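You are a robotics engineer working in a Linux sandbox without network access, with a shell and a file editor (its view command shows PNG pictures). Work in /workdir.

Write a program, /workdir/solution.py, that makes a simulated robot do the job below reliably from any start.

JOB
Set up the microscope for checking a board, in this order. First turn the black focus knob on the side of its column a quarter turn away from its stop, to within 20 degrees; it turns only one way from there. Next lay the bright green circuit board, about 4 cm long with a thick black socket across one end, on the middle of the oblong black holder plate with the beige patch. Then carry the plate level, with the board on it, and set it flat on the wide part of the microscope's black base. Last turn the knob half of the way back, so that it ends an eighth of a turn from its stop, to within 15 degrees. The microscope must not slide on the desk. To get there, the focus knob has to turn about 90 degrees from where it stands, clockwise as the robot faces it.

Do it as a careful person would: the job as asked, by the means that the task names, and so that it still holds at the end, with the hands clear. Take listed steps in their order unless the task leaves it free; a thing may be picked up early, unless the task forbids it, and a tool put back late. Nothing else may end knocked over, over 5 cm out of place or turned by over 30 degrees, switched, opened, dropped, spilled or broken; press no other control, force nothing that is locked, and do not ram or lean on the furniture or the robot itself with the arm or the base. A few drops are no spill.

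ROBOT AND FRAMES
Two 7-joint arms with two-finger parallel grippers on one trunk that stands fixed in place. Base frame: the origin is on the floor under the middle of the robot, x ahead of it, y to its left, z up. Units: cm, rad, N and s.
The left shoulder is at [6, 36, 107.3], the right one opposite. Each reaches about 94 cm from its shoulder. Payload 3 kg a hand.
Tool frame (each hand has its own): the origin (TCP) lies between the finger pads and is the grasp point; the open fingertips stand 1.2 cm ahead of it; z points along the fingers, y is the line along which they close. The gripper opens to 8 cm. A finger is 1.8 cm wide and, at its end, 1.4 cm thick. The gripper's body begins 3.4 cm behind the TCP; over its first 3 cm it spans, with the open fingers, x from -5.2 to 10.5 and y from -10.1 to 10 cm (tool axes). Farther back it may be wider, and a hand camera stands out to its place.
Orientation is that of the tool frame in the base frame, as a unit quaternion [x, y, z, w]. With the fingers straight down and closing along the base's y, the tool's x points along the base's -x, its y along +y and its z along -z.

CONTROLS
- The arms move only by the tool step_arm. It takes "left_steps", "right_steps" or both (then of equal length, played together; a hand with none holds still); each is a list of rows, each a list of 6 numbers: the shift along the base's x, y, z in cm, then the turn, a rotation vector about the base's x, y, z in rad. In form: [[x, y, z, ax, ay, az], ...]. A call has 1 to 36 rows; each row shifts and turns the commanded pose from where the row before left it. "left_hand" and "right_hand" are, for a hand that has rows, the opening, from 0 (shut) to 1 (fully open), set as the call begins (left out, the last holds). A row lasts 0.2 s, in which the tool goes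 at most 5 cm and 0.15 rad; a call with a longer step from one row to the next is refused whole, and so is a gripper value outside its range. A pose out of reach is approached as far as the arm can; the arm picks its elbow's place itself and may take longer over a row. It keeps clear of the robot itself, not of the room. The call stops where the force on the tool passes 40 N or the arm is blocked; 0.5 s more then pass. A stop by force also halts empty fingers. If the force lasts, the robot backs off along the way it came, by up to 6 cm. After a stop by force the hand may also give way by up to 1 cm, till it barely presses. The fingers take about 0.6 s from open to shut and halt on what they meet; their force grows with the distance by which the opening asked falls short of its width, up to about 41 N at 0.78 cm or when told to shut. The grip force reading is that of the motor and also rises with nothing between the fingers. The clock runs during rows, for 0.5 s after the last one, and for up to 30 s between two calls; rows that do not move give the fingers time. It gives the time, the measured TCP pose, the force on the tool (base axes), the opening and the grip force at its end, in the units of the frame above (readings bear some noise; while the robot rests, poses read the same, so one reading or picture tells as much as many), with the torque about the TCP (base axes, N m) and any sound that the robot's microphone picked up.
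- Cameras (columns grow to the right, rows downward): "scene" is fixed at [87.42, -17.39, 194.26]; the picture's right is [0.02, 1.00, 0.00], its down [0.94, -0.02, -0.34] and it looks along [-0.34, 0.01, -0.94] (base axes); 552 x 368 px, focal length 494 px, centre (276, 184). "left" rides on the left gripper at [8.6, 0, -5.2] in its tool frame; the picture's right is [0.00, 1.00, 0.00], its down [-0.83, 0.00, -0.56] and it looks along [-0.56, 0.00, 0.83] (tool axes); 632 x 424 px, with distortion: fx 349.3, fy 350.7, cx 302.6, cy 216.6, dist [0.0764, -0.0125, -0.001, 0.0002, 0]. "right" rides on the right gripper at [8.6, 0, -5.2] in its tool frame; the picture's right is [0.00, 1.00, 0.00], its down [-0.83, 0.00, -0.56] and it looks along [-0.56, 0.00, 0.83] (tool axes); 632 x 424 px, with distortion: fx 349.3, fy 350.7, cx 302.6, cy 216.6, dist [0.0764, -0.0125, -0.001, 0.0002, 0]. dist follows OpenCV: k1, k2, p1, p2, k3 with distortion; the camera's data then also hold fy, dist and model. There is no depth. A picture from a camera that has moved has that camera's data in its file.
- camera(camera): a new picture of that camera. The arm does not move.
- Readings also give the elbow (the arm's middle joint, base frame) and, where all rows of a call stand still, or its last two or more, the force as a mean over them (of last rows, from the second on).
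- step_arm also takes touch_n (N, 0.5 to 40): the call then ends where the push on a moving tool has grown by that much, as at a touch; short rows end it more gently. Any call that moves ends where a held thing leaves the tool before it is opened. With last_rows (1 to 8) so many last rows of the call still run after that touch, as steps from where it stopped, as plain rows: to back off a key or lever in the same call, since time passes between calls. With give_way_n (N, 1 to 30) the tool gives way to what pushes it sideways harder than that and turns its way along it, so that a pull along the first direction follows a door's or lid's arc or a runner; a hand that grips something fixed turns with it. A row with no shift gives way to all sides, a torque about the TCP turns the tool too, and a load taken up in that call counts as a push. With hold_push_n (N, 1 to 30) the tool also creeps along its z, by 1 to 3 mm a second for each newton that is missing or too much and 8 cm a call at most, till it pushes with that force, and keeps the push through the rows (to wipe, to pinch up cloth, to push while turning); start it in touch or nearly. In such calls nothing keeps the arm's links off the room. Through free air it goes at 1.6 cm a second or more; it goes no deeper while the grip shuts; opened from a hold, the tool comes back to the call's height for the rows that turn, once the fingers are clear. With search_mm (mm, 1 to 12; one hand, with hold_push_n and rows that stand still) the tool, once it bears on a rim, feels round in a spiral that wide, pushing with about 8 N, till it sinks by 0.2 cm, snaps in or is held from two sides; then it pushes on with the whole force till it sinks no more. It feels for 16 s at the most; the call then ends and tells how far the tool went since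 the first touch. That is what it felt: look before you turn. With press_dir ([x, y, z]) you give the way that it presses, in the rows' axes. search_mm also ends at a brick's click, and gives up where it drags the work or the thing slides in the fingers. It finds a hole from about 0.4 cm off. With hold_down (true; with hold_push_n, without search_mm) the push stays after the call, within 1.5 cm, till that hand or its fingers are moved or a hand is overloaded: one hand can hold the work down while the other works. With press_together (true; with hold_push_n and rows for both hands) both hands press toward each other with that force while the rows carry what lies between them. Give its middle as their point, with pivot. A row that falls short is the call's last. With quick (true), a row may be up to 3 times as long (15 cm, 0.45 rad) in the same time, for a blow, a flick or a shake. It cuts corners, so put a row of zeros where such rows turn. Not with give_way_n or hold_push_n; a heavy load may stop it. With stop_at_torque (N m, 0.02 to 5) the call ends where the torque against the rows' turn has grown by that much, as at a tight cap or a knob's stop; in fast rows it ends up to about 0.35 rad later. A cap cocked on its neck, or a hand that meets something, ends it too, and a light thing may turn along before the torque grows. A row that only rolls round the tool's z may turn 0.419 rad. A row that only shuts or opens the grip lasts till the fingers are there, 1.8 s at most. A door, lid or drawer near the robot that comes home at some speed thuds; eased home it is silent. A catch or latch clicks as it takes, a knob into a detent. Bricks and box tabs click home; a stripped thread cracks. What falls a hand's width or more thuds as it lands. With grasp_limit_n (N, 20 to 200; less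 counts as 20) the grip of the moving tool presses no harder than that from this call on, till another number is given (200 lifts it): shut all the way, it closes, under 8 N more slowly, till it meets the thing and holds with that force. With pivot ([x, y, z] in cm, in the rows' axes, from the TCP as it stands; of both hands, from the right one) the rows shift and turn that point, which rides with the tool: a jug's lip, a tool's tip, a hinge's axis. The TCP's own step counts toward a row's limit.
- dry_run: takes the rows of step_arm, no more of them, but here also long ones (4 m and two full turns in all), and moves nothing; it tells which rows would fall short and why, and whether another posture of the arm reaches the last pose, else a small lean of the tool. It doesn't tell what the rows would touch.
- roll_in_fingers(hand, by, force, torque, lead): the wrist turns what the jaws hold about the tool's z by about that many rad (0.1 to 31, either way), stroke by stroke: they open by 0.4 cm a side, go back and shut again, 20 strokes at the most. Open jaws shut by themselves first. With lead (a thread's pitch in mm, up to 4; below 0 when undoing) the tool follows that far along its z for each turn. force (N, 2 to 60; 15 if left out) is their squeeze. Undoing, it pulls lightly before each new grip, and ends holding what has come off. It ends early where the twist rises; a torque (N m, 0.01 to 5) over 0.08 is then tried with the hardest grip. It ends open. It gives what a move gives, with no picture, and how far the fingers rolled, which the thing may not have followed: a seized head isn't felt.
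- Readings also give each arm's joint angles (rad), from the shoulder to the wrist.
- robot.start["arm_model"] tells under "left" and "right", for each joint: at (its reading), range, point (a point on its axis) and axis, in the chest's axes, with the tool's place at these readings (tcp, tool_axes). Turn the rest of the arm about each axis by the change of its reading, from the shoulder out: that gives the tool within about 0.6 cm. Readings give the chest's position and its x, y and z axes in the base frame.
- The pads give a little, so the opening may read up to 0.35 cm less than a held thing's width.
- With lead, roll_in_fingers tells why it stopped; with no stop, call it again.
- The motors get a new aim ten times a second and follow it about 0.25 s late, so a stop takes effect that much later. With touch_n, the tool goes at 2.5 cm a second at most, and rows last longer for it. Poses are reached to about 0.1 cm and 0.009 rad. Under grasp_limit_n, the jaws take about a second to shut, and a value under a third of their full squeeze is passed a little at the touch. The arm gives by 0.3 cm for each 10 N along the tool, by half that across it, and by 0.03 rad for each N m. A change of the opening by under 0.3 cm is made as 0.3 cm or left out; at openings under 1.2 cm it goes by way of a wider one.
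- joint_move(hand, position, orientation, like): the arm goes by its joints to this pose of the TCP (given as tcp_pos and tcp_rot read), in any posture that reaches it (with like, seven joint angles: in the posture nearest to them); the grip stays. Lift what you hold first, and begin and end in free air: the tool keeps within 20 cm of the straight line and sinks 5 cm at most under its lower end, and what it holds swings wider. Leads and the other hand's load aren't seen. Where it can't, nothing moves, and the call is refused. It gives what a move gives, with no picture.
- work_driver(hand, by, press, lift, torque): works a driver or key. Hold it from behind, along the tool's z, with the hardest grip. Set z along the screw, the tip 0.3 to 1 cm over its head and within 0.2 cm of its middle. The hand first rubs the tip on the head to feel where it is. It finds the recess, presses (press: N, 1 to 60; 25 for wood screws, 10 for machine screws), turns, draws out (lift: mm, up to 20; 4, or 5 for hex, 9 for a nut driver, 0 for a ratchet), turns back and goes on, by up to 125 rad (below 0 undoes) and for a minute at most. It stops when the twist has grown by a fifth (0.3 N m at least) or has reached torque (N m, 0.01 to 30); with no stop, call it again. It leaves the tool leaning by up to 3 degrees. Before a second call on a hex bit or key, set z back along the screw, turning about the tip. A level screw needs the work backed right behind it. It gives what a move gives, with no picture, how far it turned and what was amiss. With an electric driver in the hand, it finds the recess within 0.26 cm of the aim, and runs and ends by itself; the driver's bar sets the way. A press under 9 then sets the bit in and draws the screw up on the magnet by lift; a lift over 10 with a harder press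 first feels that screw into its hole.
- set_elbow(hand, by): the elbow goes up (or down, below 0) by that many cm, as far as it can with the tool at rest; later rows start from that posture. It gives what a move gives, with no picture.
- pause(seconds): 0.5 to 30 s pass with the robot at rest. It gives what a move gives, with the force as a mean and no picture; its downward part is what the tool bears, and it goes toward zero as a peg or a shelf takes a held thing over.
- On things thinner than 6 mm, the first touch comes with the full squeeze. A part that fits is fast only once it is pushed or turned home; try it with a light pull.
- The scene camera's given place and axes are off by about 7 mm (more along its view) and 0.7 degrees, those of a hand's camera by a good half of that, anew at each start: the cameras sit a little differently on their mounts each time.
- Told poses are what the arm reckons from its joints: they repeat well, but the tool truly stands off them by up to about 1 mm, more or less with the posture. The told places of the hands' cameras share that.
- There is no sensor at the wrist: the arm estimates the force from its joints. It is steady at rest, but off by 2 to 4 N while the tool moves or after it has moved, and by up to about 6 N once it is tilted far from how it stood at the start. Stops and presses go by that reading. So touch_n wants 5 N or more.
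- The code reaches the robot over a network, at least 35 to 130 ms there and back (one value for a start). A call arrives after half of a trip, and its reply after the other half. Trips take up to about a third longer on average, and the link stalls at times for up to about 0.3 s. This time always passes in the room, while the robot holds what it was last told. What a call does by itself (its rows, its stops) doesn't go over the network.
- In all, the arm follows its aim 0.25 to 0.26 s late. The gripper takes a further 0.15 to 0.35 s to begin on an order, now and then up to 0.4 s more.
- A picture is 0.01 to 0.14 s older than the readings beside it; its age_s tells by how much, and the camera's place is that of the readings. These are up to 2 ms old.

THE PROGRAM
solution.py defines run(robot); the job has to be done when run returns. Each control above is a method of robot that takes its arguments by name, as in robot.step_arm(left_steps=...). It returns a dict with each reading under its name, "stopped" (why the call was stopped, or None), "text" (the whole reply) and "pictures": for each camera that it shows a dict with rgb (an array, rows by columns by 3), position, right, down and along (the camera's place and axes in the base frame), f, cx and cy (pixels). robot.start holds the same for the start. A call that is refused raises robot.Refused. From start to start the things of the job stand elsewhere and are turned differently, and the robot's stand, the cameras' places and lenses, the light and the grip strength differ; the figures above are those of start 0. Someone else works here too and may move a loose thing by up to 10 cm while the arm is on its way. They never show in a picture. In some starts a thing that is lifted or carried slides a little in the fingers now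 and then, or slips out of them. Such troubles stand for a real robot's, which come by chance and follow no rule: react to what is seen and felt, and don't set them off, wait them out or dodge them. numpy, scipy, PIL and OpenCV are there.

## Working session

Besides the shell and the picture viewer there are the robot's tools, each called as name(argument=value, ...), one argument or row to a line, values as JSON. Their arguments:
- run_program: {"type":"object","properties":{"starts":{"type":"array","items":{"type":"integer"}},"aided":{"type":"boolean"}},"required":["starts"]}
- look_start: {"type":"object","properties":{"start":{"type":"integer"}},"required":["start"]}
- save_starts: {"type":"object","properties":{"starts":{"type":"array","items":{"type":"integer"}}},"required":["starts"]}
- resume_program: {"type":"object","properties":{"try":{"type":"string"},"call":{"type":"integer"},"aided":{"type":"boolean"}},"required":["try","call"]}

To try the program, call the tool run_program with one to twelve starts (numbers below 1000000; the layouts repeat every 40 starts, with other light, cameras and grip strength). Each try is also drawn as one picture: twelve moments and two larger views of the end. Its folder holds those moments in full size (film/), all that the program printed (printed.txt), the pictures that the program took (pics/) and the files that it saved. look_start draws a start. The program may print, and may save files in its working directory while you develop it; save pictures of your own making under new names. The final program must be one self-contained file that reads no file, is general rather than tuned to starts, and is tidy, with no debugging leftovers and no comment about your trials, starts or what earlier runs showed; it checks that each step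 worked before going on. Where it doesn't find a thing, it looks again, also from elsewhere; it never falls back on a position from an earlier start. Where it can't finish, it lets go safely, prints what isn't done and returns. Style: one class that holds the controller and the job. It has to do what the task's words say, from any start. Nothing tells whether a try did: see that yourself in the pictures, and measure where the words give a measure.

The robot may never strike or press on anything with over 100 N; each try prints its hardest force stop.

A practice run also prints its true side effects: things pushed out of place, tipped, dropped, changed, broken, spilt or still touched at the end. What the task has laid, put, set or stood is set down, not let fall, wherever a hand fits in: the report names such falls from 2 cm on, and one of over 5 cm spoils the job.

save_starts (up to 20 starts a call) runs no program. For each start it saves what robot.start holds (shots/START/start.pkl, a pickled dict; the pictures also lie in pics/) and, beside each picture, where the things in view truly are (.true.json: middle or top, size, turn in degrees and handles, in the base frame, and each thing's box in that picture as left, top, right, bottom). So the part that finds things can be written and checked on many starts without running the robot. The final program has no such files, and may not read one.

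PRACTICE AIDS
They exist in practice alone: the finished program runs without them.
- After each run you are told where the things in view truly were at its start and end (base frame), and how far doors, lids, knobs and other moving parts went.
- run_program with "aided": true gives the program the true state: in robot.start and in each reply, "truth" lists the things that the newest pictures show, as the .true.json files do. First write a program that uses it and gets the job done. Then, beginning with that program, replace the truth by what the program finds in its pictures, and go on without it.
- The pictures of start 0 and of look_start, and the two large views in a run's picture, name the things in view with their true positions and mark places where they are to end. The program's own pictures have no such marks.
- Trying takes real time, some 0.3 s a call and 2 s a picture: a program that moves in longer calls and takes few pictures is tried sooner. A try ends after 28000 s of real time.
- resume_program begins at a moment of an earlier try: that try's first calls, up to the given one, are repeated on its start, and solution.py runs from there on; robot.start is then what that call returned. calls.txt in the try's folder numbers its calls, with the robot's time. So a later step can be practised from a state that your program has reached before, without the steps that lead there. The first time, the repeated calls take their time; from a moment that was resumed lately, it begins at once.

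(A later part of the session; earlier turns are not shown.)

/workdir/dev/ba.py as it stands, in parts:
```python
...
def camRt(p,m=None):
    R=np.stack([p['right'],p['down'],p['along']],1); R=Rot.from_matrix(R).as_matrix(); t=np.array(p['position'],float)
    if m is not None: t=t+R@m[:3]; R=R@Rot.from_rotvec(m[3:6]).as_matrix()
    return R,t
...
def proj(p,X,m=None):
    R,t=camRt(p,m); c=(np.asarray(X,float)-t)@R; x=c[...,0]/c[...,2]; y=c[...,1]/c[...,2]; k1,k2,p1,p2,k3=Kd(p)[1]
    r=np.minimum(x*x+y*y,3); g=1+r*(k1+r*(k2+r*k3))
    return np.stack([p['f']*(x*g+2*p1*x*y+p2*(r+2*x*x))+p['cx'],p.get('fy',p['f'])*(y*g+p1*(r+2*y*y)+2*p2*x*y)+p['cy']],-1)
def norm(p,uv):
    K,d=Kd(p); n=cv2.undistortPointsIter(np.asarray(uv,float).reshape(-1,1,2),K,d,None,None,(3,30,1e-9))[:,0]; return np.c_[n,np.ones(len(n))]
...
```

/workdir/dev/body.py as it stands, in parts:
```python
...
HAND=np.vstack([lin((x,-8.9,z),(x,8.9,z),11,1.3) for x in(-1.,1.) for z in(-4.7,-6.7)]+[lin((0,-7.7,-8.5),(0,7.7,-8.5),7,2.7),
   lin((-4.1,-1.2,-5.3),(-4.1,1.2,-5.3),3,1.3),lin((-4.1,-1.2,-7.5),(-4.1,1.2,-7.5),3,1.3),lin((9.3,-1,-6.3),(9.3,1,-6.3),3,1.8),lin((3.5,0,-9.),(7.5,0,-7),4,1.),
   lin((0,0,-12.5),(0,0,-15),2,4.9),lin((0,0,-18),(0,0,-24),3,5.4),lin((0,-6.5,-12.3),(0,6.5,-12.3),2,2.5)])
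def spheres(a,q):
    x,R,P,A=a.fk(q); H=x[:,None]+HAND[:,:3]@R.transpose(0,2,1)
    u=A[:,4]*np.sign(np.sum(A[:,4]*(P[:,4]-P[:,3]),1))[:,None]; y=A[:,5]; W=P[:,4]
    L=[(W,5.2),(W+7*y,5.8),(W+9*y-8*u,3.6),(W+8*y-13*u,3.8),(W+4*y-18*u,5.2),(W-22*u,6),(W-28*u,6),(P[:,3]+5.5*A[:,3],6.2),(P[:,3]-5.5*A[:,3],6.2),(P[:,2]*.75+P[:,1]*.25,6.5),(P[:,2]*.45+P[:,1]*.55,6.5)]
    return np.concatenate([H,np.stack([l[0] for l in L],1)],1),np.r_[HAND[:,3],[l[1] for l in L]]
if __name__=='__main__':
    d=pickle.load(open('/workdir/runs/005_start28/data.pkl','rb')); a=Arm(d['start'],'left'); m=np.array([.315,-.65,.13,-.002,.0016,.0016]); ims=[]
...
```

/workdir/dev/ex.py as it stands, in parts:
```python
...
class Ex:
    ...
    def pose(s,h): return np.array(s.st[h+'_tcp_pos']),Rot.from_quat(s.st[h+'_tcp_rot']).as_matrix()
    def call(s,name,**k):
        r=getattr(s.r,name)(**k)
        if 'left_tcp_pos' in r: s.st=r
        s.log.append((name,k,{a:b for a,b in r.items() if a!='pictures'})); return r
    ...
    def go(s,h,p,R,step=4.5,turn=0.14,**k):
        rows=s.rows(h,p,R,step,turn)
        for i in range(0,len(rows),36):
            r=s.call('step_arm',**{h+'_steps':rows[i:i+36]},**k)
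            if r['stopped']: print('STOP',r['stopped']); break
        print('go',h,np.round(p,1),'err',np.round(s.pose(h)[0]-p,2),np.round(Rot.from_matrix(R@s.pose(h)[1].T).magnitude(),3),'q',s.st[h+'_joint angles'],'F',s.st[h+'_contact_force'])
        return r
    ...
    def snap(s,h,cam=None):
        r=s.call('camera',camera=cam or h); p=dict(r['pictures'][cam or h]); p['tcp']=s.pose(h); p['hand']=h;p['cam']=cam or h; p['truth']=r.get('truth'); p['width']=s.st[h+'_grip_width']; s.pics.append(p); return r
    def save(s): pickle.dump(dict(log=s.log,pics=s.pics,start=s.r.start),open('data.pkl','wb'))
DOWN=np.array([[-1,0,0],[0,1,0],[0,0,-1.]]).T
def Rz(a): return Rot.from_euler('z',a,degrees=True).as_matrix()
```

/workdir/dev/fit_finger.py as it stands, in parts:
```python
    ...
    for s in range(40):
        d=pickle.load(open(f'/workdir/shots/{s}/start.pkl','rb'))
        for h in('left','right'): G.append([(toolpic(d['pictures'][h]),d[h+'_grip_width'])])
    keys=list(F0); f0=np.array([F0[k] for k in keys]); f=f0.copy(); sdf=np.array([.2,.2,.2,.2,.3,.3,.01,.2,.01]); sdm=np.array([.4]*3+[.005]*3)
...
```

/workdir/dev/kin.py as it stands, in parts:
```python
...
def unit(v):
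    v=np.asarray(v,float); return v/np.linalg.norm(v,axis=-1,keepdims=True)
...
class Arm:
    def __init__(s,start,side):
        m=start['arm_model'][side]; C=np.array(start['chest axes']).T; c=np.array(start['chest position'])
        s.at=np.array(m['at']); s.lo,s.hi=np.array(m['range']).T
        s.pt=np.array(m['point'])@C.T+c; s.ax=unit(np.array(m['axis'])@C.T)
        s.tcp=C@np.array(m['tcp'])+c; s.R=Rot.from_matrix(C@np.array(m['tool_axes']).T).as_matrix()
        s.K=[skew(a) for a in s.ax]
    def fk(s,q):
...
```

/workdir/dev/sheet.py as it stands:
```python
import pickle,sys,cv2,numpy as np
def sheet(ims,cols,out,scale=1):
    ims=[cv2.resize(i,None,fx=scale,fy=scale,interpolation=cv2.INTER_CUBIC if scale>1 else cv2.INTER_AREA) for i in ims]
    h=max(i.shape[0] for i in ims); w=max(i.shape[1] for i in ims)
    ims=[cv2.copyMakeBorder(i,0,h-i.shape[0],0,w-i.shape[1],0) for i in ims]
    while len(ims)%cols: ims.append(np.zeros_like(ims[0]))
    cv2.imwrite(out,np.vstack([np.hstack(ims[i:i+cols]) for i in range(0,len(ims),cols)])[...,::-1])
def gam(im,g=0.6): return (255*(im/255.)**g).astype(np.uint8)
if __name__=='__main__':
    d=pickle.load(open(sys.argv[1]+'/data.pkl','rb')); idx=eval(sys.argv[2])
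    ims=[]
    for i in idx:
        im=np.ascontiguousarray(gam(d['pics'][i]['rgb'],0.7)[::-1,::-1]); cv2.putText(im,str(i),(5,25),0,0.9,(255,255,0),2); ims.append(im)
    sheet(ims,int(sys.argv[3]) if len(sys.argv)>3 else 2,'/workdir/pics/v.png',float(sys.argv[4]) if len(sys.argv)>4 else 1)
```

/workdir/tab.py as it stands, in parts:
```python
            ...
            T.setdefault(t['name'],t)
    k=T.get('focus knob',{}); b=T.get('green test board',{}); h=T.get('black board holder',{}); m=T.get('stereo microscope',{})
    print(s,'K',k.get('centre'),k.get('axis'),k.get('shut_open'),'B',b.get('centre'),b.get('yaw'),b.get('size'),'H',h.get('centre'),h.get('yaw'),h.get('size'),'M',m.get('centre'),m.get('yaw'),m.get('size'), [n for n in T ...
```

View /workdir/pics/v.png

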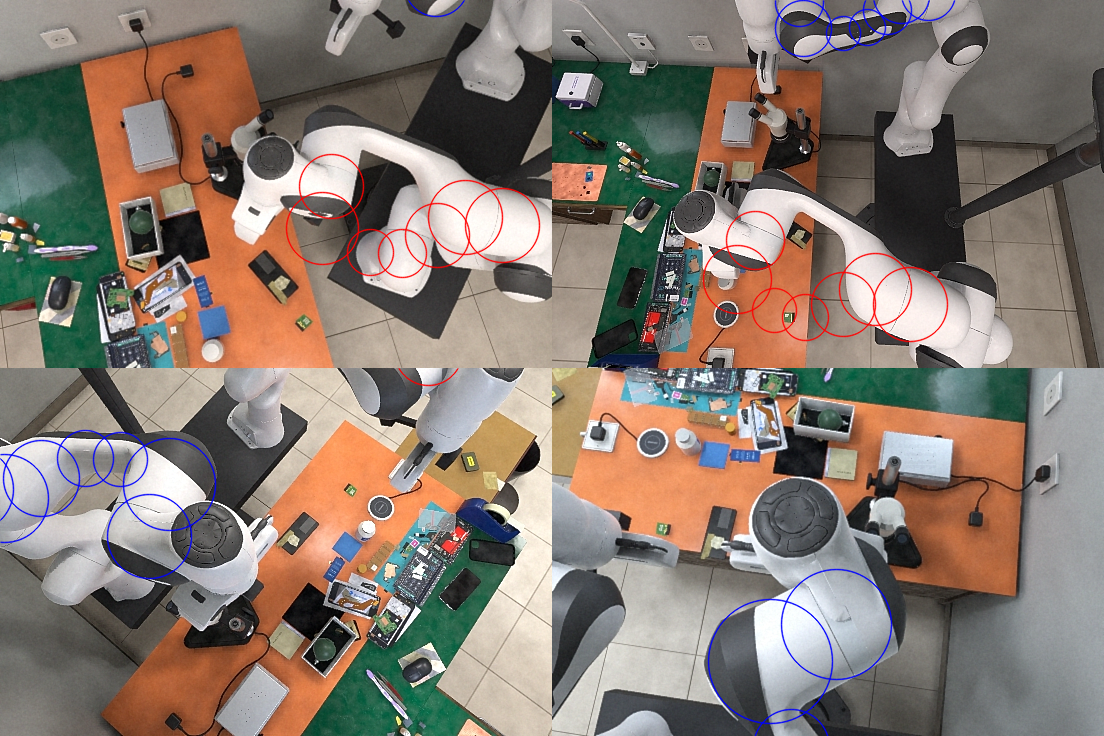

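```bash
cd /workdir/dev && sed -i "s/y=A\[:,5\]; W/y=A[:,5]*a.side; W/" body.py && sed -i "s/s.K=\[skew/s.side=1 if side=='right' else -1; s.K=[skew/" kin.py && cat > coarse.py <<'E'
from mfit import *
import json
def truth(s):
    T={}
    for c in ('scene','left','right'):
        for t in json.load(open(f'/workdir/shots/{s}/pics/000_{c}.true.json'))['things']: T.setdefault(t['name'],t)
    return T
def load(s): return pickle.load(open(f'/workdir/shots/{s}/start.pkl','rb'))
def deskcol(rgb):
    f=rgb.astype(np.float32); r,g,b=f[...,0],f[...,1],f[...,2]
    m=(r>90)&(r-b>0.33*r)&(g<0.78*r)&(g>0.42*r)&(g>b)
    return np.median(f[m],0),m
if __name__=='__main__':
    C=[];ims=[]
    for s in range(40):
        d=load(s)
        for c,p in d['pictures'].items():
            col,m=deskcol(p['rgb']); C.append(np.r_[col,col[1:]/col[0],m.mean()])
    C=np.array(C); print(np.percentile(C,[0,5,50,95,100],axis=0))
    for s in (0,2,4,5,7,9,11,13,26,34,22,33):
        d=load(s); x,y=np.meshgrid(np.arange(130,-10,-.4),np.arange(110,-100,-.6),indexing='ij'); X=np.stack([x,y,0*x+76],-1); acc=0;n=0
        for c,p in d['pictures'].items():
            uv=proj(p,X).astype(np.float32); Rc,t=camRt(p); m=deskcol(p['rgb'])[1].astype(np.float32)
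            acc=acc+cv2.remap(m,uv[...,0],uv[...,1],0)*((X-t)@Rc[:,2]>5)
        im=np.repeat((acc*80).astype(np.uint8)[...,None],3,2); T=truth(s)
        for P,col in ([6,36],(255,0,0)),([6,-36],(255,0,0)),(T['focus knob']['centre'],(0,255,255)),(T['green test board']['centre'],(0,255,0)),(T['black board holder']['centre'],(255,255,0)): cv2.circle(im,(int((110-P[1])/.6),int((130-P[0])/.4)),4,col,-1)
        cv2.putText(im,str(s),(5,25),0,.8,(255,255,0),2); ims.append(cv2.resize(im,(350,233)))
    sheet(ims,4,'/workdir/pics/v.png')
E
python3 coarse.py
```

```text
[[154.     88.     54.      0.536   0.3     0.1  ]
 [170.95   98.     59.95    0.559   0.332   0.136]
 [201.    118.     74.      0.583   0.36    0.275]
 [240.3   143.1    89.      0.619   0.398   0.388]
 [254.    161.    101.      0.651   0.428   0.423]]
```

View /workdir/pics/v.png

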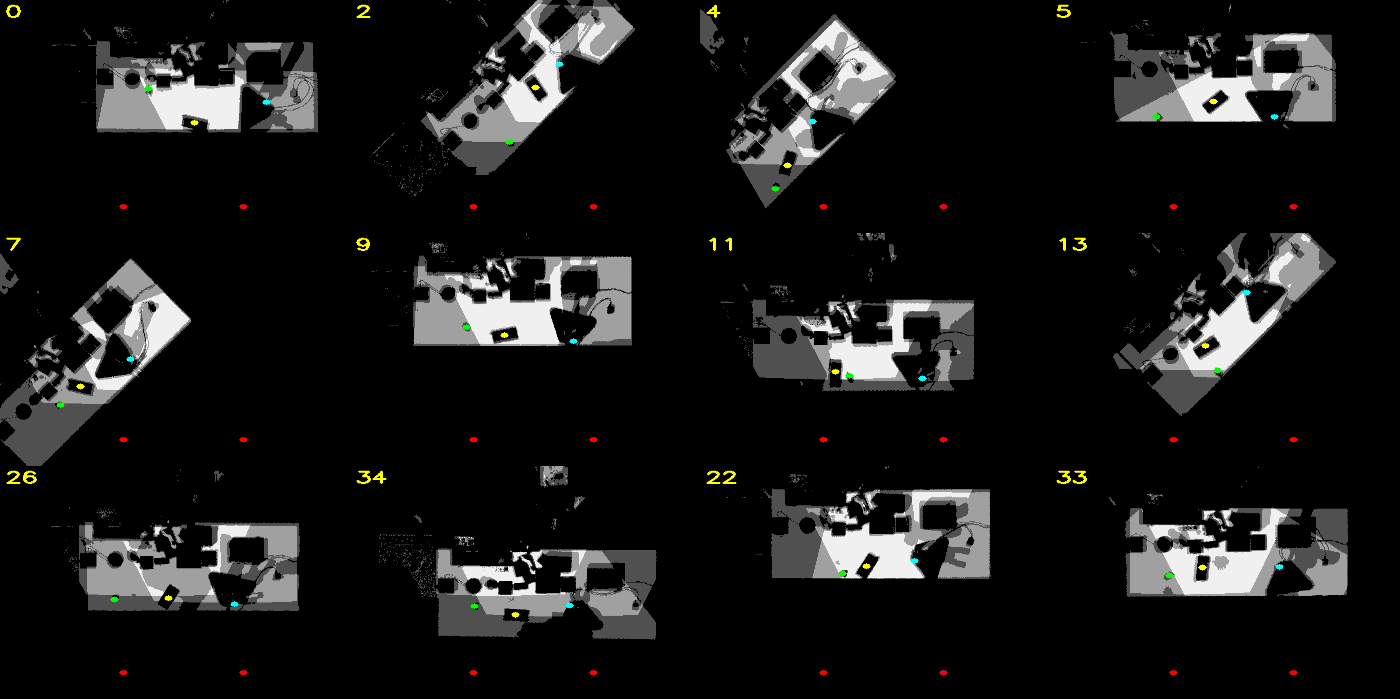

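```bash
cd /workdir/dev && cat > feas.py <<'E'
from body import *
from coarse import *
def box_d(X,c,h):
    d=np.abs(X-c)-h; return np.linalg.norm(np.maximum(d,0),axis=-1)+np.minimum(d.max(-1),0)
def drum_d(X,x,y,r,z0,z1):
    a=np.hypot(X[...,0]-x,X[...,1]-y)-r; b=np.abs(X[...,2]-(z0+z1)/2)-(z1-z0)/2
    return np.hypot(np.maximum(a,0),np.maximum(b,0))+np.minimum(np.maximum(a,b),0)
def rod_d(X,a,b,r):
    a=np.array(a);v=np.array(b)-a; t=np.clip((X-a)@v/(v@v),0,1); return np.linalg.norm(X-a-t[...,None]*v,axis=-1)-r
def scope_d(X,lift,knob=True):
    Y=X-[0,0,lift]
    D=[drum_d(X,0,0,1.5,0,33.6),box_d(Y,(0,0,20),(2.55,2.55,3)),box_d(Y,(4,.3,19.3),(3,1.5,1.2)),drum_d(Y,9.3,.73,4.2,12.1,14.2),drum_d(Y,9.3,.73,3.8,13,27.1),rod_d(Y,(10.5,3.3,26.3),(15.6,3.9,31.8),1.7),rod_d(Y,(10.5,-1.85,26.3),(15.6,-2.45,31.8),1.7),box_d(X,(6.5,0,0),(9.5,14.2,1.5))]
    if knob: D.append(box_d(Y,(0,-3.5,20),(2.1,1.4,2.1)))
    return np.min(D,0)
def frame(z,y): z=unit(z);y=unit(y); return np.stack([np.cross(y,z),y,z],-1)
if __name__=='__main__':
  for cam in (1,-1):
    print('camera','outward' if cam>0 else 'inward')
    for s in (-1,1):
      for t in (0,10,15,20,25,30,35):
        o=[]
        for g in (3,4,5,6,7,8,9):
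            T=np.radians(t); z=np.array([0,-s*np.sin(T),-np.cos(T)]); x=cam*np.array([0,s*np.cos(T),-np.sin(T)]); R=frame(z,np.cross(z,x))
            hz=0.15+1.2*np.cos(T)+.85*np.sin(T); H=HAND[:,:3]@R.T+[11.5,s*g,hz]
            o.append(min((scope_d(H+[0,0,1.5+u],1.5)-HAND[:,3]).min() for u in (0,1.)))
        print(s,t,np.round(o,1),'desk',(H[:,2]-HAND[:,3]).min().round(1))
E
python3 feas.py
```

```text
camera outward
-1 0 [-5.8 -4.9 -3.9 -3.  -2.  -1.   0. ] desk 4.8
-1 10 [-2.8 -1.9 -0.9  0.1  0.5  1.1  1.9] desk 4.3
-1 15 [-1.8 -0.8 -0.   0.1  0.7  1.6  2.5] desk 3.4
-1 20 [-0.8 -0.2 -0.2  0.4  1.3  2.2  3.1] desk 2.5
-1 25 [-0.3 -0.3  0.2  1.   1.9  2.9  3.8] desk 1.6
-1 30 [-0.4 -0.   0.7  1.7  2.6  3.4  3.9] desk 0.6
-1 35 [-0.4 -0.   0.7  1.6  2.5  3.4  3.6] desk -0.4
1 0 [-6.3 -6.2 -5.3 -4.4 -3.4 -2.4 -1.4] desk 4.8
1 10 [-4.1 -3.2 -2.3 -1.3 -0.4  0.3  0.8] desk 4.3
1 15 [-3.2 -2.2 -1.3 -0.3 -0.   0.4  1.2] desk 3.4
1 20 [-2.2 -1.2 -0.3 -0.2  0.1  0.9  1.8] desk 2.5
1 25 [-1.2 -0.3 -0.3 -0.1  0.6  1.5  2.4] desk 1.6
1 30 [-0.4 -0.4 -0.3  0.4  1.2  2.2  3. ] desk 0.6
1 35 [-0.4 -0.3  0.2  1.   1.9  2.7  3.4] desk -0.4
camera inward
-1 0 [-5.8 -4.9 -3.9 -3.  -2.  -1.   0. ] desk 4.8
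-1 10 [-2.8 -1.9 -0.9 -0.4 -0.1  0.   0. ] desk 4.6
-1 15 [-1.8 -0.9 -0.7 -0.7 -0.7 -0.7 -0.7] desk 4.3
-1 20 [-1.4 -1.4 -1.4 -1.4 -1.4 -1.4 -1.4] desk 3.8
-1 25 [-1.9 -1.9 -1.9 -1.9 -1.9 -1.9 -1.9] desk 3.4
-1 30 [-2.4 -2.4 -2.4 -2.4 -2.4 -2.  -1. ] desk 2.9
-1 35 [-2.8 -2.8 -2.8 -2.8 -2.1 -1.1 -0.2] desk 2.3
1 0 [-6.3 -6.2 -5.3 -4.4 -3.4 -2.4 -1.4] desk 4.8
1 10 [-4.1 -3.2 -2.3 -1.3 -0.4 -0.3 -0. ] desk 4.6
1 15 [-3.2 -2.2 -1.3 -0.7 -0.7 -0.7 -0.7] desk 4.3
1 20 [-2.2 -1.4 -1.4 -1.4 -1.4 -1.4 -1.4] desk 3.8
1 25 [-1.9 -1.9 -1.9 -1.9 -1.9 -1.9 -1.9] desk 3.4
1 30 [-2.4 -2.4 -2.4 -2.4 -2.4 -2.4 -2.4] desk 2.9
1 35 [-2.8 -2.8 -2.8 -2.8 -2.8 -2.5 -1.6] desk 2.3
```

```bash
cd /workdir && cat > solution.py <<'E'
import sys; sys.path.insert(0,'/workdir/dev')
from ex import *
def frame(z,y): z=unit(z);y=unit(y); return np.stack([np.cross(y,z),y,z],-1)
def run(robot):
    e=Ex(robot); h='left'; out=open('out.txt','w')
    def show(tag,r):
        e.snap(h); e.snap(h,'scene'); T={t['name']:t for p in e.pics[-2:] for t in p['truth']}; f=lambda n:[T.get(n,{}).get(k) for k in('centre','yaw','tilt')]
        print(tag,r['stopped'],r[h+'_tcp_pos'],'F',r[h+'_contact_force'],'w',r[h+'_grip_width'],r[h+'_grasp_force'],'B',f('green test board'),'P',f('black board holder'),file=out)
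    Z=np.array([0,0,1.]); S=lambda rows,**k:e.call('step_arm',left_steps=rows,**k)
    e.go('right',[40,-50,130],DOWN)
    try:
        ax=np.array([0,1.,0]); K=np.array([60.9,-26.58+4.6,96.0])
        R=Rot.from_rotvec(-ax*np.pi/4).as_matrix()@np.array([[0,0,1],[-1,0,0],[0,-1,0.]]).T
        r=e.call('joint_move',hand=h,position=list(K+ax*12),orientation=list(Rot.from_matrix(R).as_quat()),like=[0.332, 0.641, 0.162, 1.826, 1.887, 1.216, -0.182]); print(r[h+'_joint angles'],file=out)
        e.go(h,K,R,step=1); S([[0]*6]*5,left_hand=0); S([[0,0,3/60,0,np.radians(3),0]]*30,give_way_n=5); S([[0]*6]*5,left_hand=1); S([[0,3,0,0,0,0]]*5)
        B=np.array([57.3,24,76])+Rz(156)@[1.8,0.2,0]; R=Rz(-24)@DOWN
        r=e.call('joint_move',hand=h,position=list(B+Z*15),orientation=list(Rot.from_matrix(R).as_quat()),like=[.2,.5,0,1.9,0,1,0]); print(r[h+'_joint angles'],file=out)
        e.go(h,B+Z*2.5,R,step=2,left_hand=0.65); show('over',e.call('pause',seconds=.5))
        show('touch',S([[0,0,-.1,0,0,0]]*20,touch_n=6)); p,_=e.pose(h)
        show('up',e.go(h,[p[0],p[1],77.2+.25],R)); show('grip',S([[0]*6]*6,left_hand=0,grasp_limit_n=20))
        show('lift',S([[0,0,.5,0,0,0]]*4))
        Pc=np.array([55.2,11.25,76]); R=Rz(-60)@DOWN; t=Pc+Rz(120)@[1.8,0.2,0]
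        e.go(h,t+Z*3.5,R,step=1.5); show('set',S([[0,0,-.1,0,0,0]]*20,touch_n=5)); show('open',S([[0]*6]*5,left_hand=.6)); show('up',S([[0,0,2,0,0,0]]*5))
        T=np.radians(25); u=Rz(120)@[1,0,0]; z=-u*np.sin(T)-Z*np.cos(T); x=u*np.cos(T)-Z*np.sin(T); R=frame(z,np.cross(z,x)); G=Pc+u*5.8
        e.go(h,G+Z*8,R,left_hand=1); show('pre',e.call('pause',seconds=.5)); e.go(h,G+Z*2.8,R)
        show('touch',S([[0,0,-.1,0,0,0]]*20,touch_n=6)); p,_=e.pose(h)
        show('up',e.go(h,[G[0],G[1],76+1.55],R)); show('grip',S([[0]*6]*6,left_hand=0,grasp_limit_n=200))
        show('lift',S([[0,0,.4,0,0,0]]*7))
        R2=Rz(-30)@R; G2=np.array([60.9-11.3,-26.56+6.8,76+1.55+2.8])
        show('carry',e.go(h,G2+[0,16,0],R2,step=1.5,turn=.06)); show('in',e.go(h,G2,R2,step=1))
        show('set',S([[0,0,-.1,0,0,0]]*20,touch_n=6)); show('open',S([[0]*6]*6,left_hand=1)); show('out',S([[0,.5,.4,0,0,0]]*3+[[0,2,.3,0,0,0]]*6))
    finally:
        e.save(); out.close()
E
```

```text
(no output)
```

run_program(
  starts=[28],
  aided=true,
)

```text
start 28: the program ran to its end; ended at 77 s after 66 calls; force stops 0; side effects: none; picture: runs/008_start28/film.png
truly, at the start (base frame, cm): focus knob middle [60.9, -22.4, 96.0], turned to -0.0 degrees (shut 0.0, open 300.0); green test board middle [57.3, 24.0, 76.3], turned 156.0 degrees; board holder top [55.6, 11.6, 76.8], turned -60.0 degrees; black board holder middle [55.3, 11.4, 76.5], turned -60.0 degrees; stereo microscope middle [54.4, -26.6, 92.6], turned 180.0 degrees; microscope light key middle [60.9, -26.5, 109.4], slid to -0.0 (shut 0.0, open 0.2); microscope head middle [52.7, -27.1, 97.2], slid to -0.0 (shut 0.0, open 5.0)
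truly, at the end (base frame, cm): focus knob middle [60.9, -22.4, 97.5], turned to 89.7 degrees (shut 0.0, open 300.0); green test board middle [49.4, -25.6, 78.8], turned 90.0 degrees; board holder top [50.1, -25.5, 78.4], turned -90.0 degrees; black board holder middle [49.7, -25.5, 78.1], turned -90.0 degrees; stereo microscope middle [54.4, -26.6, 92.6], turned 180.0 degrees; black rubber pad middle [71.4, -8.3, 76.0], turned 90.0 degrees; blue phone battery middle [67.5, 8.1, 76.2], turned 94.0 degrees; beige pocket book middle [69.1, -20.5, 76.5], turned 91.0 degrees; microscope head middle [52.7, -27.1, 98.7], slid to 1.49 (shut 0.0, open 5.0); blue screen cloth middle [66.9, 17.2, 76.3], its own corners [[70.8, 13.2, 76.3], [70.8, 21.0, 76.3], [63.0, 21.2, 76.3], [63.0, 13.4, 76.3]], 100% lying open; white plastic sleeve middle [77.9, 3.3, 76.0], its own corners [[72.1, -4.0, 76.1], [87.0, 1.7, 76.0], [83.6, 10.7, 76.0], [68.7, 5.0, 76.0]], 100% lying open; dark suction cup middle [80.5, -8.2, 79.4], turned 110.0 degrees; white-battery phone frame middle [79.2, 3.8, 76.3], turned 18.0 degrees; green rubber blower middle [80.2, -16.4, 80.5], turned 93.0 degrees; white card box middle [80.8, -13.9, 79.4], turned 88.0 degrees; rosin pot lid middle [75.1, 13.3, 78.7], turned 90.0 degrees
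truly, parts that move: focus knob turns from 0 (shut) to 300 (open) degrees: -0 at the start, -0 to 89.9 on the way, 89.7 at the end; microscope light key slides from 0 (shut) to 2 (open) mm: -0 at the start, -0 to -0 on the way, -0 at the end; microscope head slides from 0 (shut) to 50 (open) mm: -0 at the start, -0 to 15 on the way, 14.9 at the end; alcohol pump dish slides from 0 (shut) to 6 (open) mm: -0 at the start, -0 to -0 on the way, -0 at the end; fourth organiser lid turns from 0 (shut) to 120 (open) degrees: -0 at the start, -0 to -0 on the way, -0 at the end; fifth organiser lid turns from 0 (shut) to 120 (open) degrees: -0 at the start, -0 to -0 on the way, -0 at the end; third organiser lid turns from 0 (shut) to 120 (open) degrees: -0 at the start, -0 to -0 on the way, -0 at the end; second organiser lid turns from 0 (shut) to 120 (open) degrees: -0 at the start, -0 to -0 on the way, -0 at the end
go right [ 40 -50 130] err [-0.01  0.05 -0.01] 0.0 q [0.068, -0.585, -0.302, 2.012, -0.168, 1.691, -0.206] F [-0.7, 1.7, -0.4]
go left [ 60.9 -22.   96. ] err [ 0.02  0.05 -0.01] 0.004 q [0.457, 0.817, 0.251, 1.529, 1.934, 1.011, -0.14] F [3.8, 1.2, -0.6]
go left [55.6 24.5 78.5] err [-0.   -0.02 -0.03] 0.009 q [0.297, 0.443, -0.059, 2.344, 0.052, 0.354, -0.227] F [1.0, 0.3, 1.1]
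go left [55.6 24.5 77.4] err [-0.02  0.   -0.01] 0.008 q [0.288, 0.471, -0.051, 2.337, 0.061, 0.333, -0.229] F [0.9, 1.2, 0.6]
go left [54.1 12.7 79.5] err [-0.02  0.03  0.01] 0.008 q [0.342, 0.464, 0.096, 2.262, -0.094, 0.419, -0.525] F [-0.1, 1.7, 0.6]
go left [52.3 16.3 84. ] err [ 0.03  0.04 -0.05] 0.01 q [-0.353, 0.386, 0.791, 2.517, 0.775, -0.002, -1.461] F [1.0, 0.2, -0.3]
go left [52.3 16.3 78.8] err [ 0.06  0.03 -0.06] 0.008 q [-0.356, 0.595, 0.777, 2.473, 0.721, -0.141, -1.518] F [1.8, -1.0, 0.2]
go left [52.3 16.3 77.6] err [-0.01 -0.1  -0.11] 0.003 q [-0.332, 0.637, 0.752, 2.459, 0.707, -0.173, -1.52] F [1.9, -0.1, -0.9]
go left [49.6 -3.8 80.4] err [-0.02  0.04  0.11] 0.007 q [0.218, 0.592, 0.513, 2.21, 0.489, 0.152, -1.426] F [1.9, 0.3, -2.2]
go left [ 49.6 -19.8  80.4] err [-0.01  0.09 -0.13] 0.009 q [0.623, 0.791, 0.3, 1.785, 0.342, 0.286, -1.087] F [1.2, -0.1, -2.8]
```

```bash
cd /workdir && cat runs/008_start28/out.txt; python3 dev/sheet.py runs/008_start28 "[0,8,14,16,22,26,28,30,32]" 3 0.7
```

```text
[0.309, 0.644, 0.188, 1.822, 1.873, 1.208, -0.187]
[0.222, 0.136, 0.005, 2.36, 0.003, 0.648, -0.197]
over None [55.57, 24.54, 78.49] F [1.1, 0.4, 1.1] w 5.21 0.0 B [[57.3, 24.0, 76.3], 156.0, 0] P [[55.3, 11.4, 76.5], -60.0, 0]
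touch stopped in row 17 (left hand): the force on the tool changed by as much as was asked; the commanded pose now lies on the row's line, as far along as the tool got [55.6, 24.54, 77.19] F [0.9, -1.0, 0.7] w 5.21 0.1 B [[57.3, 24.0, 76.3], 156.0, 0] P [[55.3, 11.4, 76.5], -60.0, 0]
up None [55.58, 24.54, 77.44] F [0.9, 1.2, 0.6] w 5.21 0.1 B [[57.3, 24.0, 76.3], 156.0, 0] P [[55.3, 11.4, 76.5], -60.0, 0]
grip None [55.58, 24.54, 77.44] F [0.9, 1.2, 0.7] w 3.11 16.0 B [[57.3, 23.9, 76.4], 157.0, 0] P [[55.3, 11.4, 76.5], -60.0, 0]
lift None [55.53, 24.54, 79.45] F [-0.2, 0.5, 0.6] w 3.11 16.2 B [[57.2, 23.9, 78.3], 157.0, 0] P [[55.3, 11.4, 76.5], -60.0, 0]
set stopped in row 16 (left hand): the force on the tool changed by as much as was asked; the commanded pose now lies on the row's line, as far along as the tool got [54.11, 12.67, 78.28] F [0.3, -0.5, 0.3] w 3.11 16.9 B [[55.1, 11.2, 77.2], 120.0, 0] P [[55.3, 11.4, 76.5], -60.0, 0]
open None [54.12, 12.67, 78.28] F [0.1, -1.3, -1.0] w 4.79 0.1 B [[55.1, 11.2, 77.1], 120.0, 0] P [[55.3, 11.4, 76.5], -60.0, 0]
up None [54.08, 12.72, 88.27] F [0.6, -0.6, 0.4] w 4.79 0.0 B [[55.1, 11.2, 77.1], 120.0, 0] P [[55.3, 11.4, 76.5], -60.0, 0]
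pre None [52.33, 16.28, 83.96] F [1.2, 0.8, -0.3] w 8.01 0.1 B [[55.1, 11.2, 77.1], 120.0, 0] P [[55.3, 11.4, 76.5], -60.0, 0]
touch stopped in row 18 (left hand): the force on the tool changed by as much as was asked; the commanded pose now lies on the row's line, as far along as the tool got [52.39, 16.3, 77.48] F [0.7, 0.5, 0.2] w 8.01 0.1 B [[55.1, 11.2, 77.1], 120.0, 0] P [[55.3, 11.4, 76.5], -60.0, 0]
up None [52.29, 16.17, 77.44] F [1.9, -0.1, -0.9] w 8.01 0.1 B [[55.1, 11.2, 77.1], 120.0, 0] P [[55.3, 11.4, 76.5], -60.0, 0]
grip None [52.27, 16.22, 77.54] F [1.2, -1.3, 0.5] w 7.17 43.7 B [[55.1, 11.1, 77.2], 120.0, 0] P [[55.2, 11.3, 76.5], -59.0, 0]
lift None [52.27, 16.29, 80.27] F [2.6, 0.0, -3.1] w 7.17 43.5 B [[55.0, 11.2, 79.9], 120.0, 0] P [[55.2, 11.4, 79.3], -59.0, 0]
carry None [49.58, -3.72, 80.46] F [1.9, 0.3, -2.2] w 7.17 43.8 B [[49.5, -9.6, 80.1], 90.0, 0] P [[49.7, -9.4, 79.5], -89.0, 0]
in None [49.59, -19.67, 80.22] F [1.2, -0.1, -2.8] w 7.17 43.7 B [[49.4, -25.5, 79.9], 90.0, 1] P [[49.6, -25.4, 79.3], -90.0, 1]
set stopped in row 16 (left hand): the force on the tool changed by as much as was asked; the commanded pose now lies on the row's line, as far along as the tool got [49.64, -19.77, 79.15] F [1.3, -0.3, -0.7] w 7.17 44.3 B [[49.4, -25.6, 78.8], 90.0, 0] P [[49.7, -25.5, 78.1], -90.0, 0]
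open None [49.64, -19.76, 79.14] F [1.1, 0.0, -0.1] w 8.01 0.0 B [[49.4, -25.6, 78.8], 90.0, 0] P [[49.7, -25.5, 78.1], -90.0, 0]
out None [49.57, -6.28, 82.13] F [0.5, -0.4, -1.6] w 8.01 0.0 B [[49.4, -25.6, 78.8], 90.0, 0] P [[49.7, -25.5, 78.1], -90.0, 0]
```

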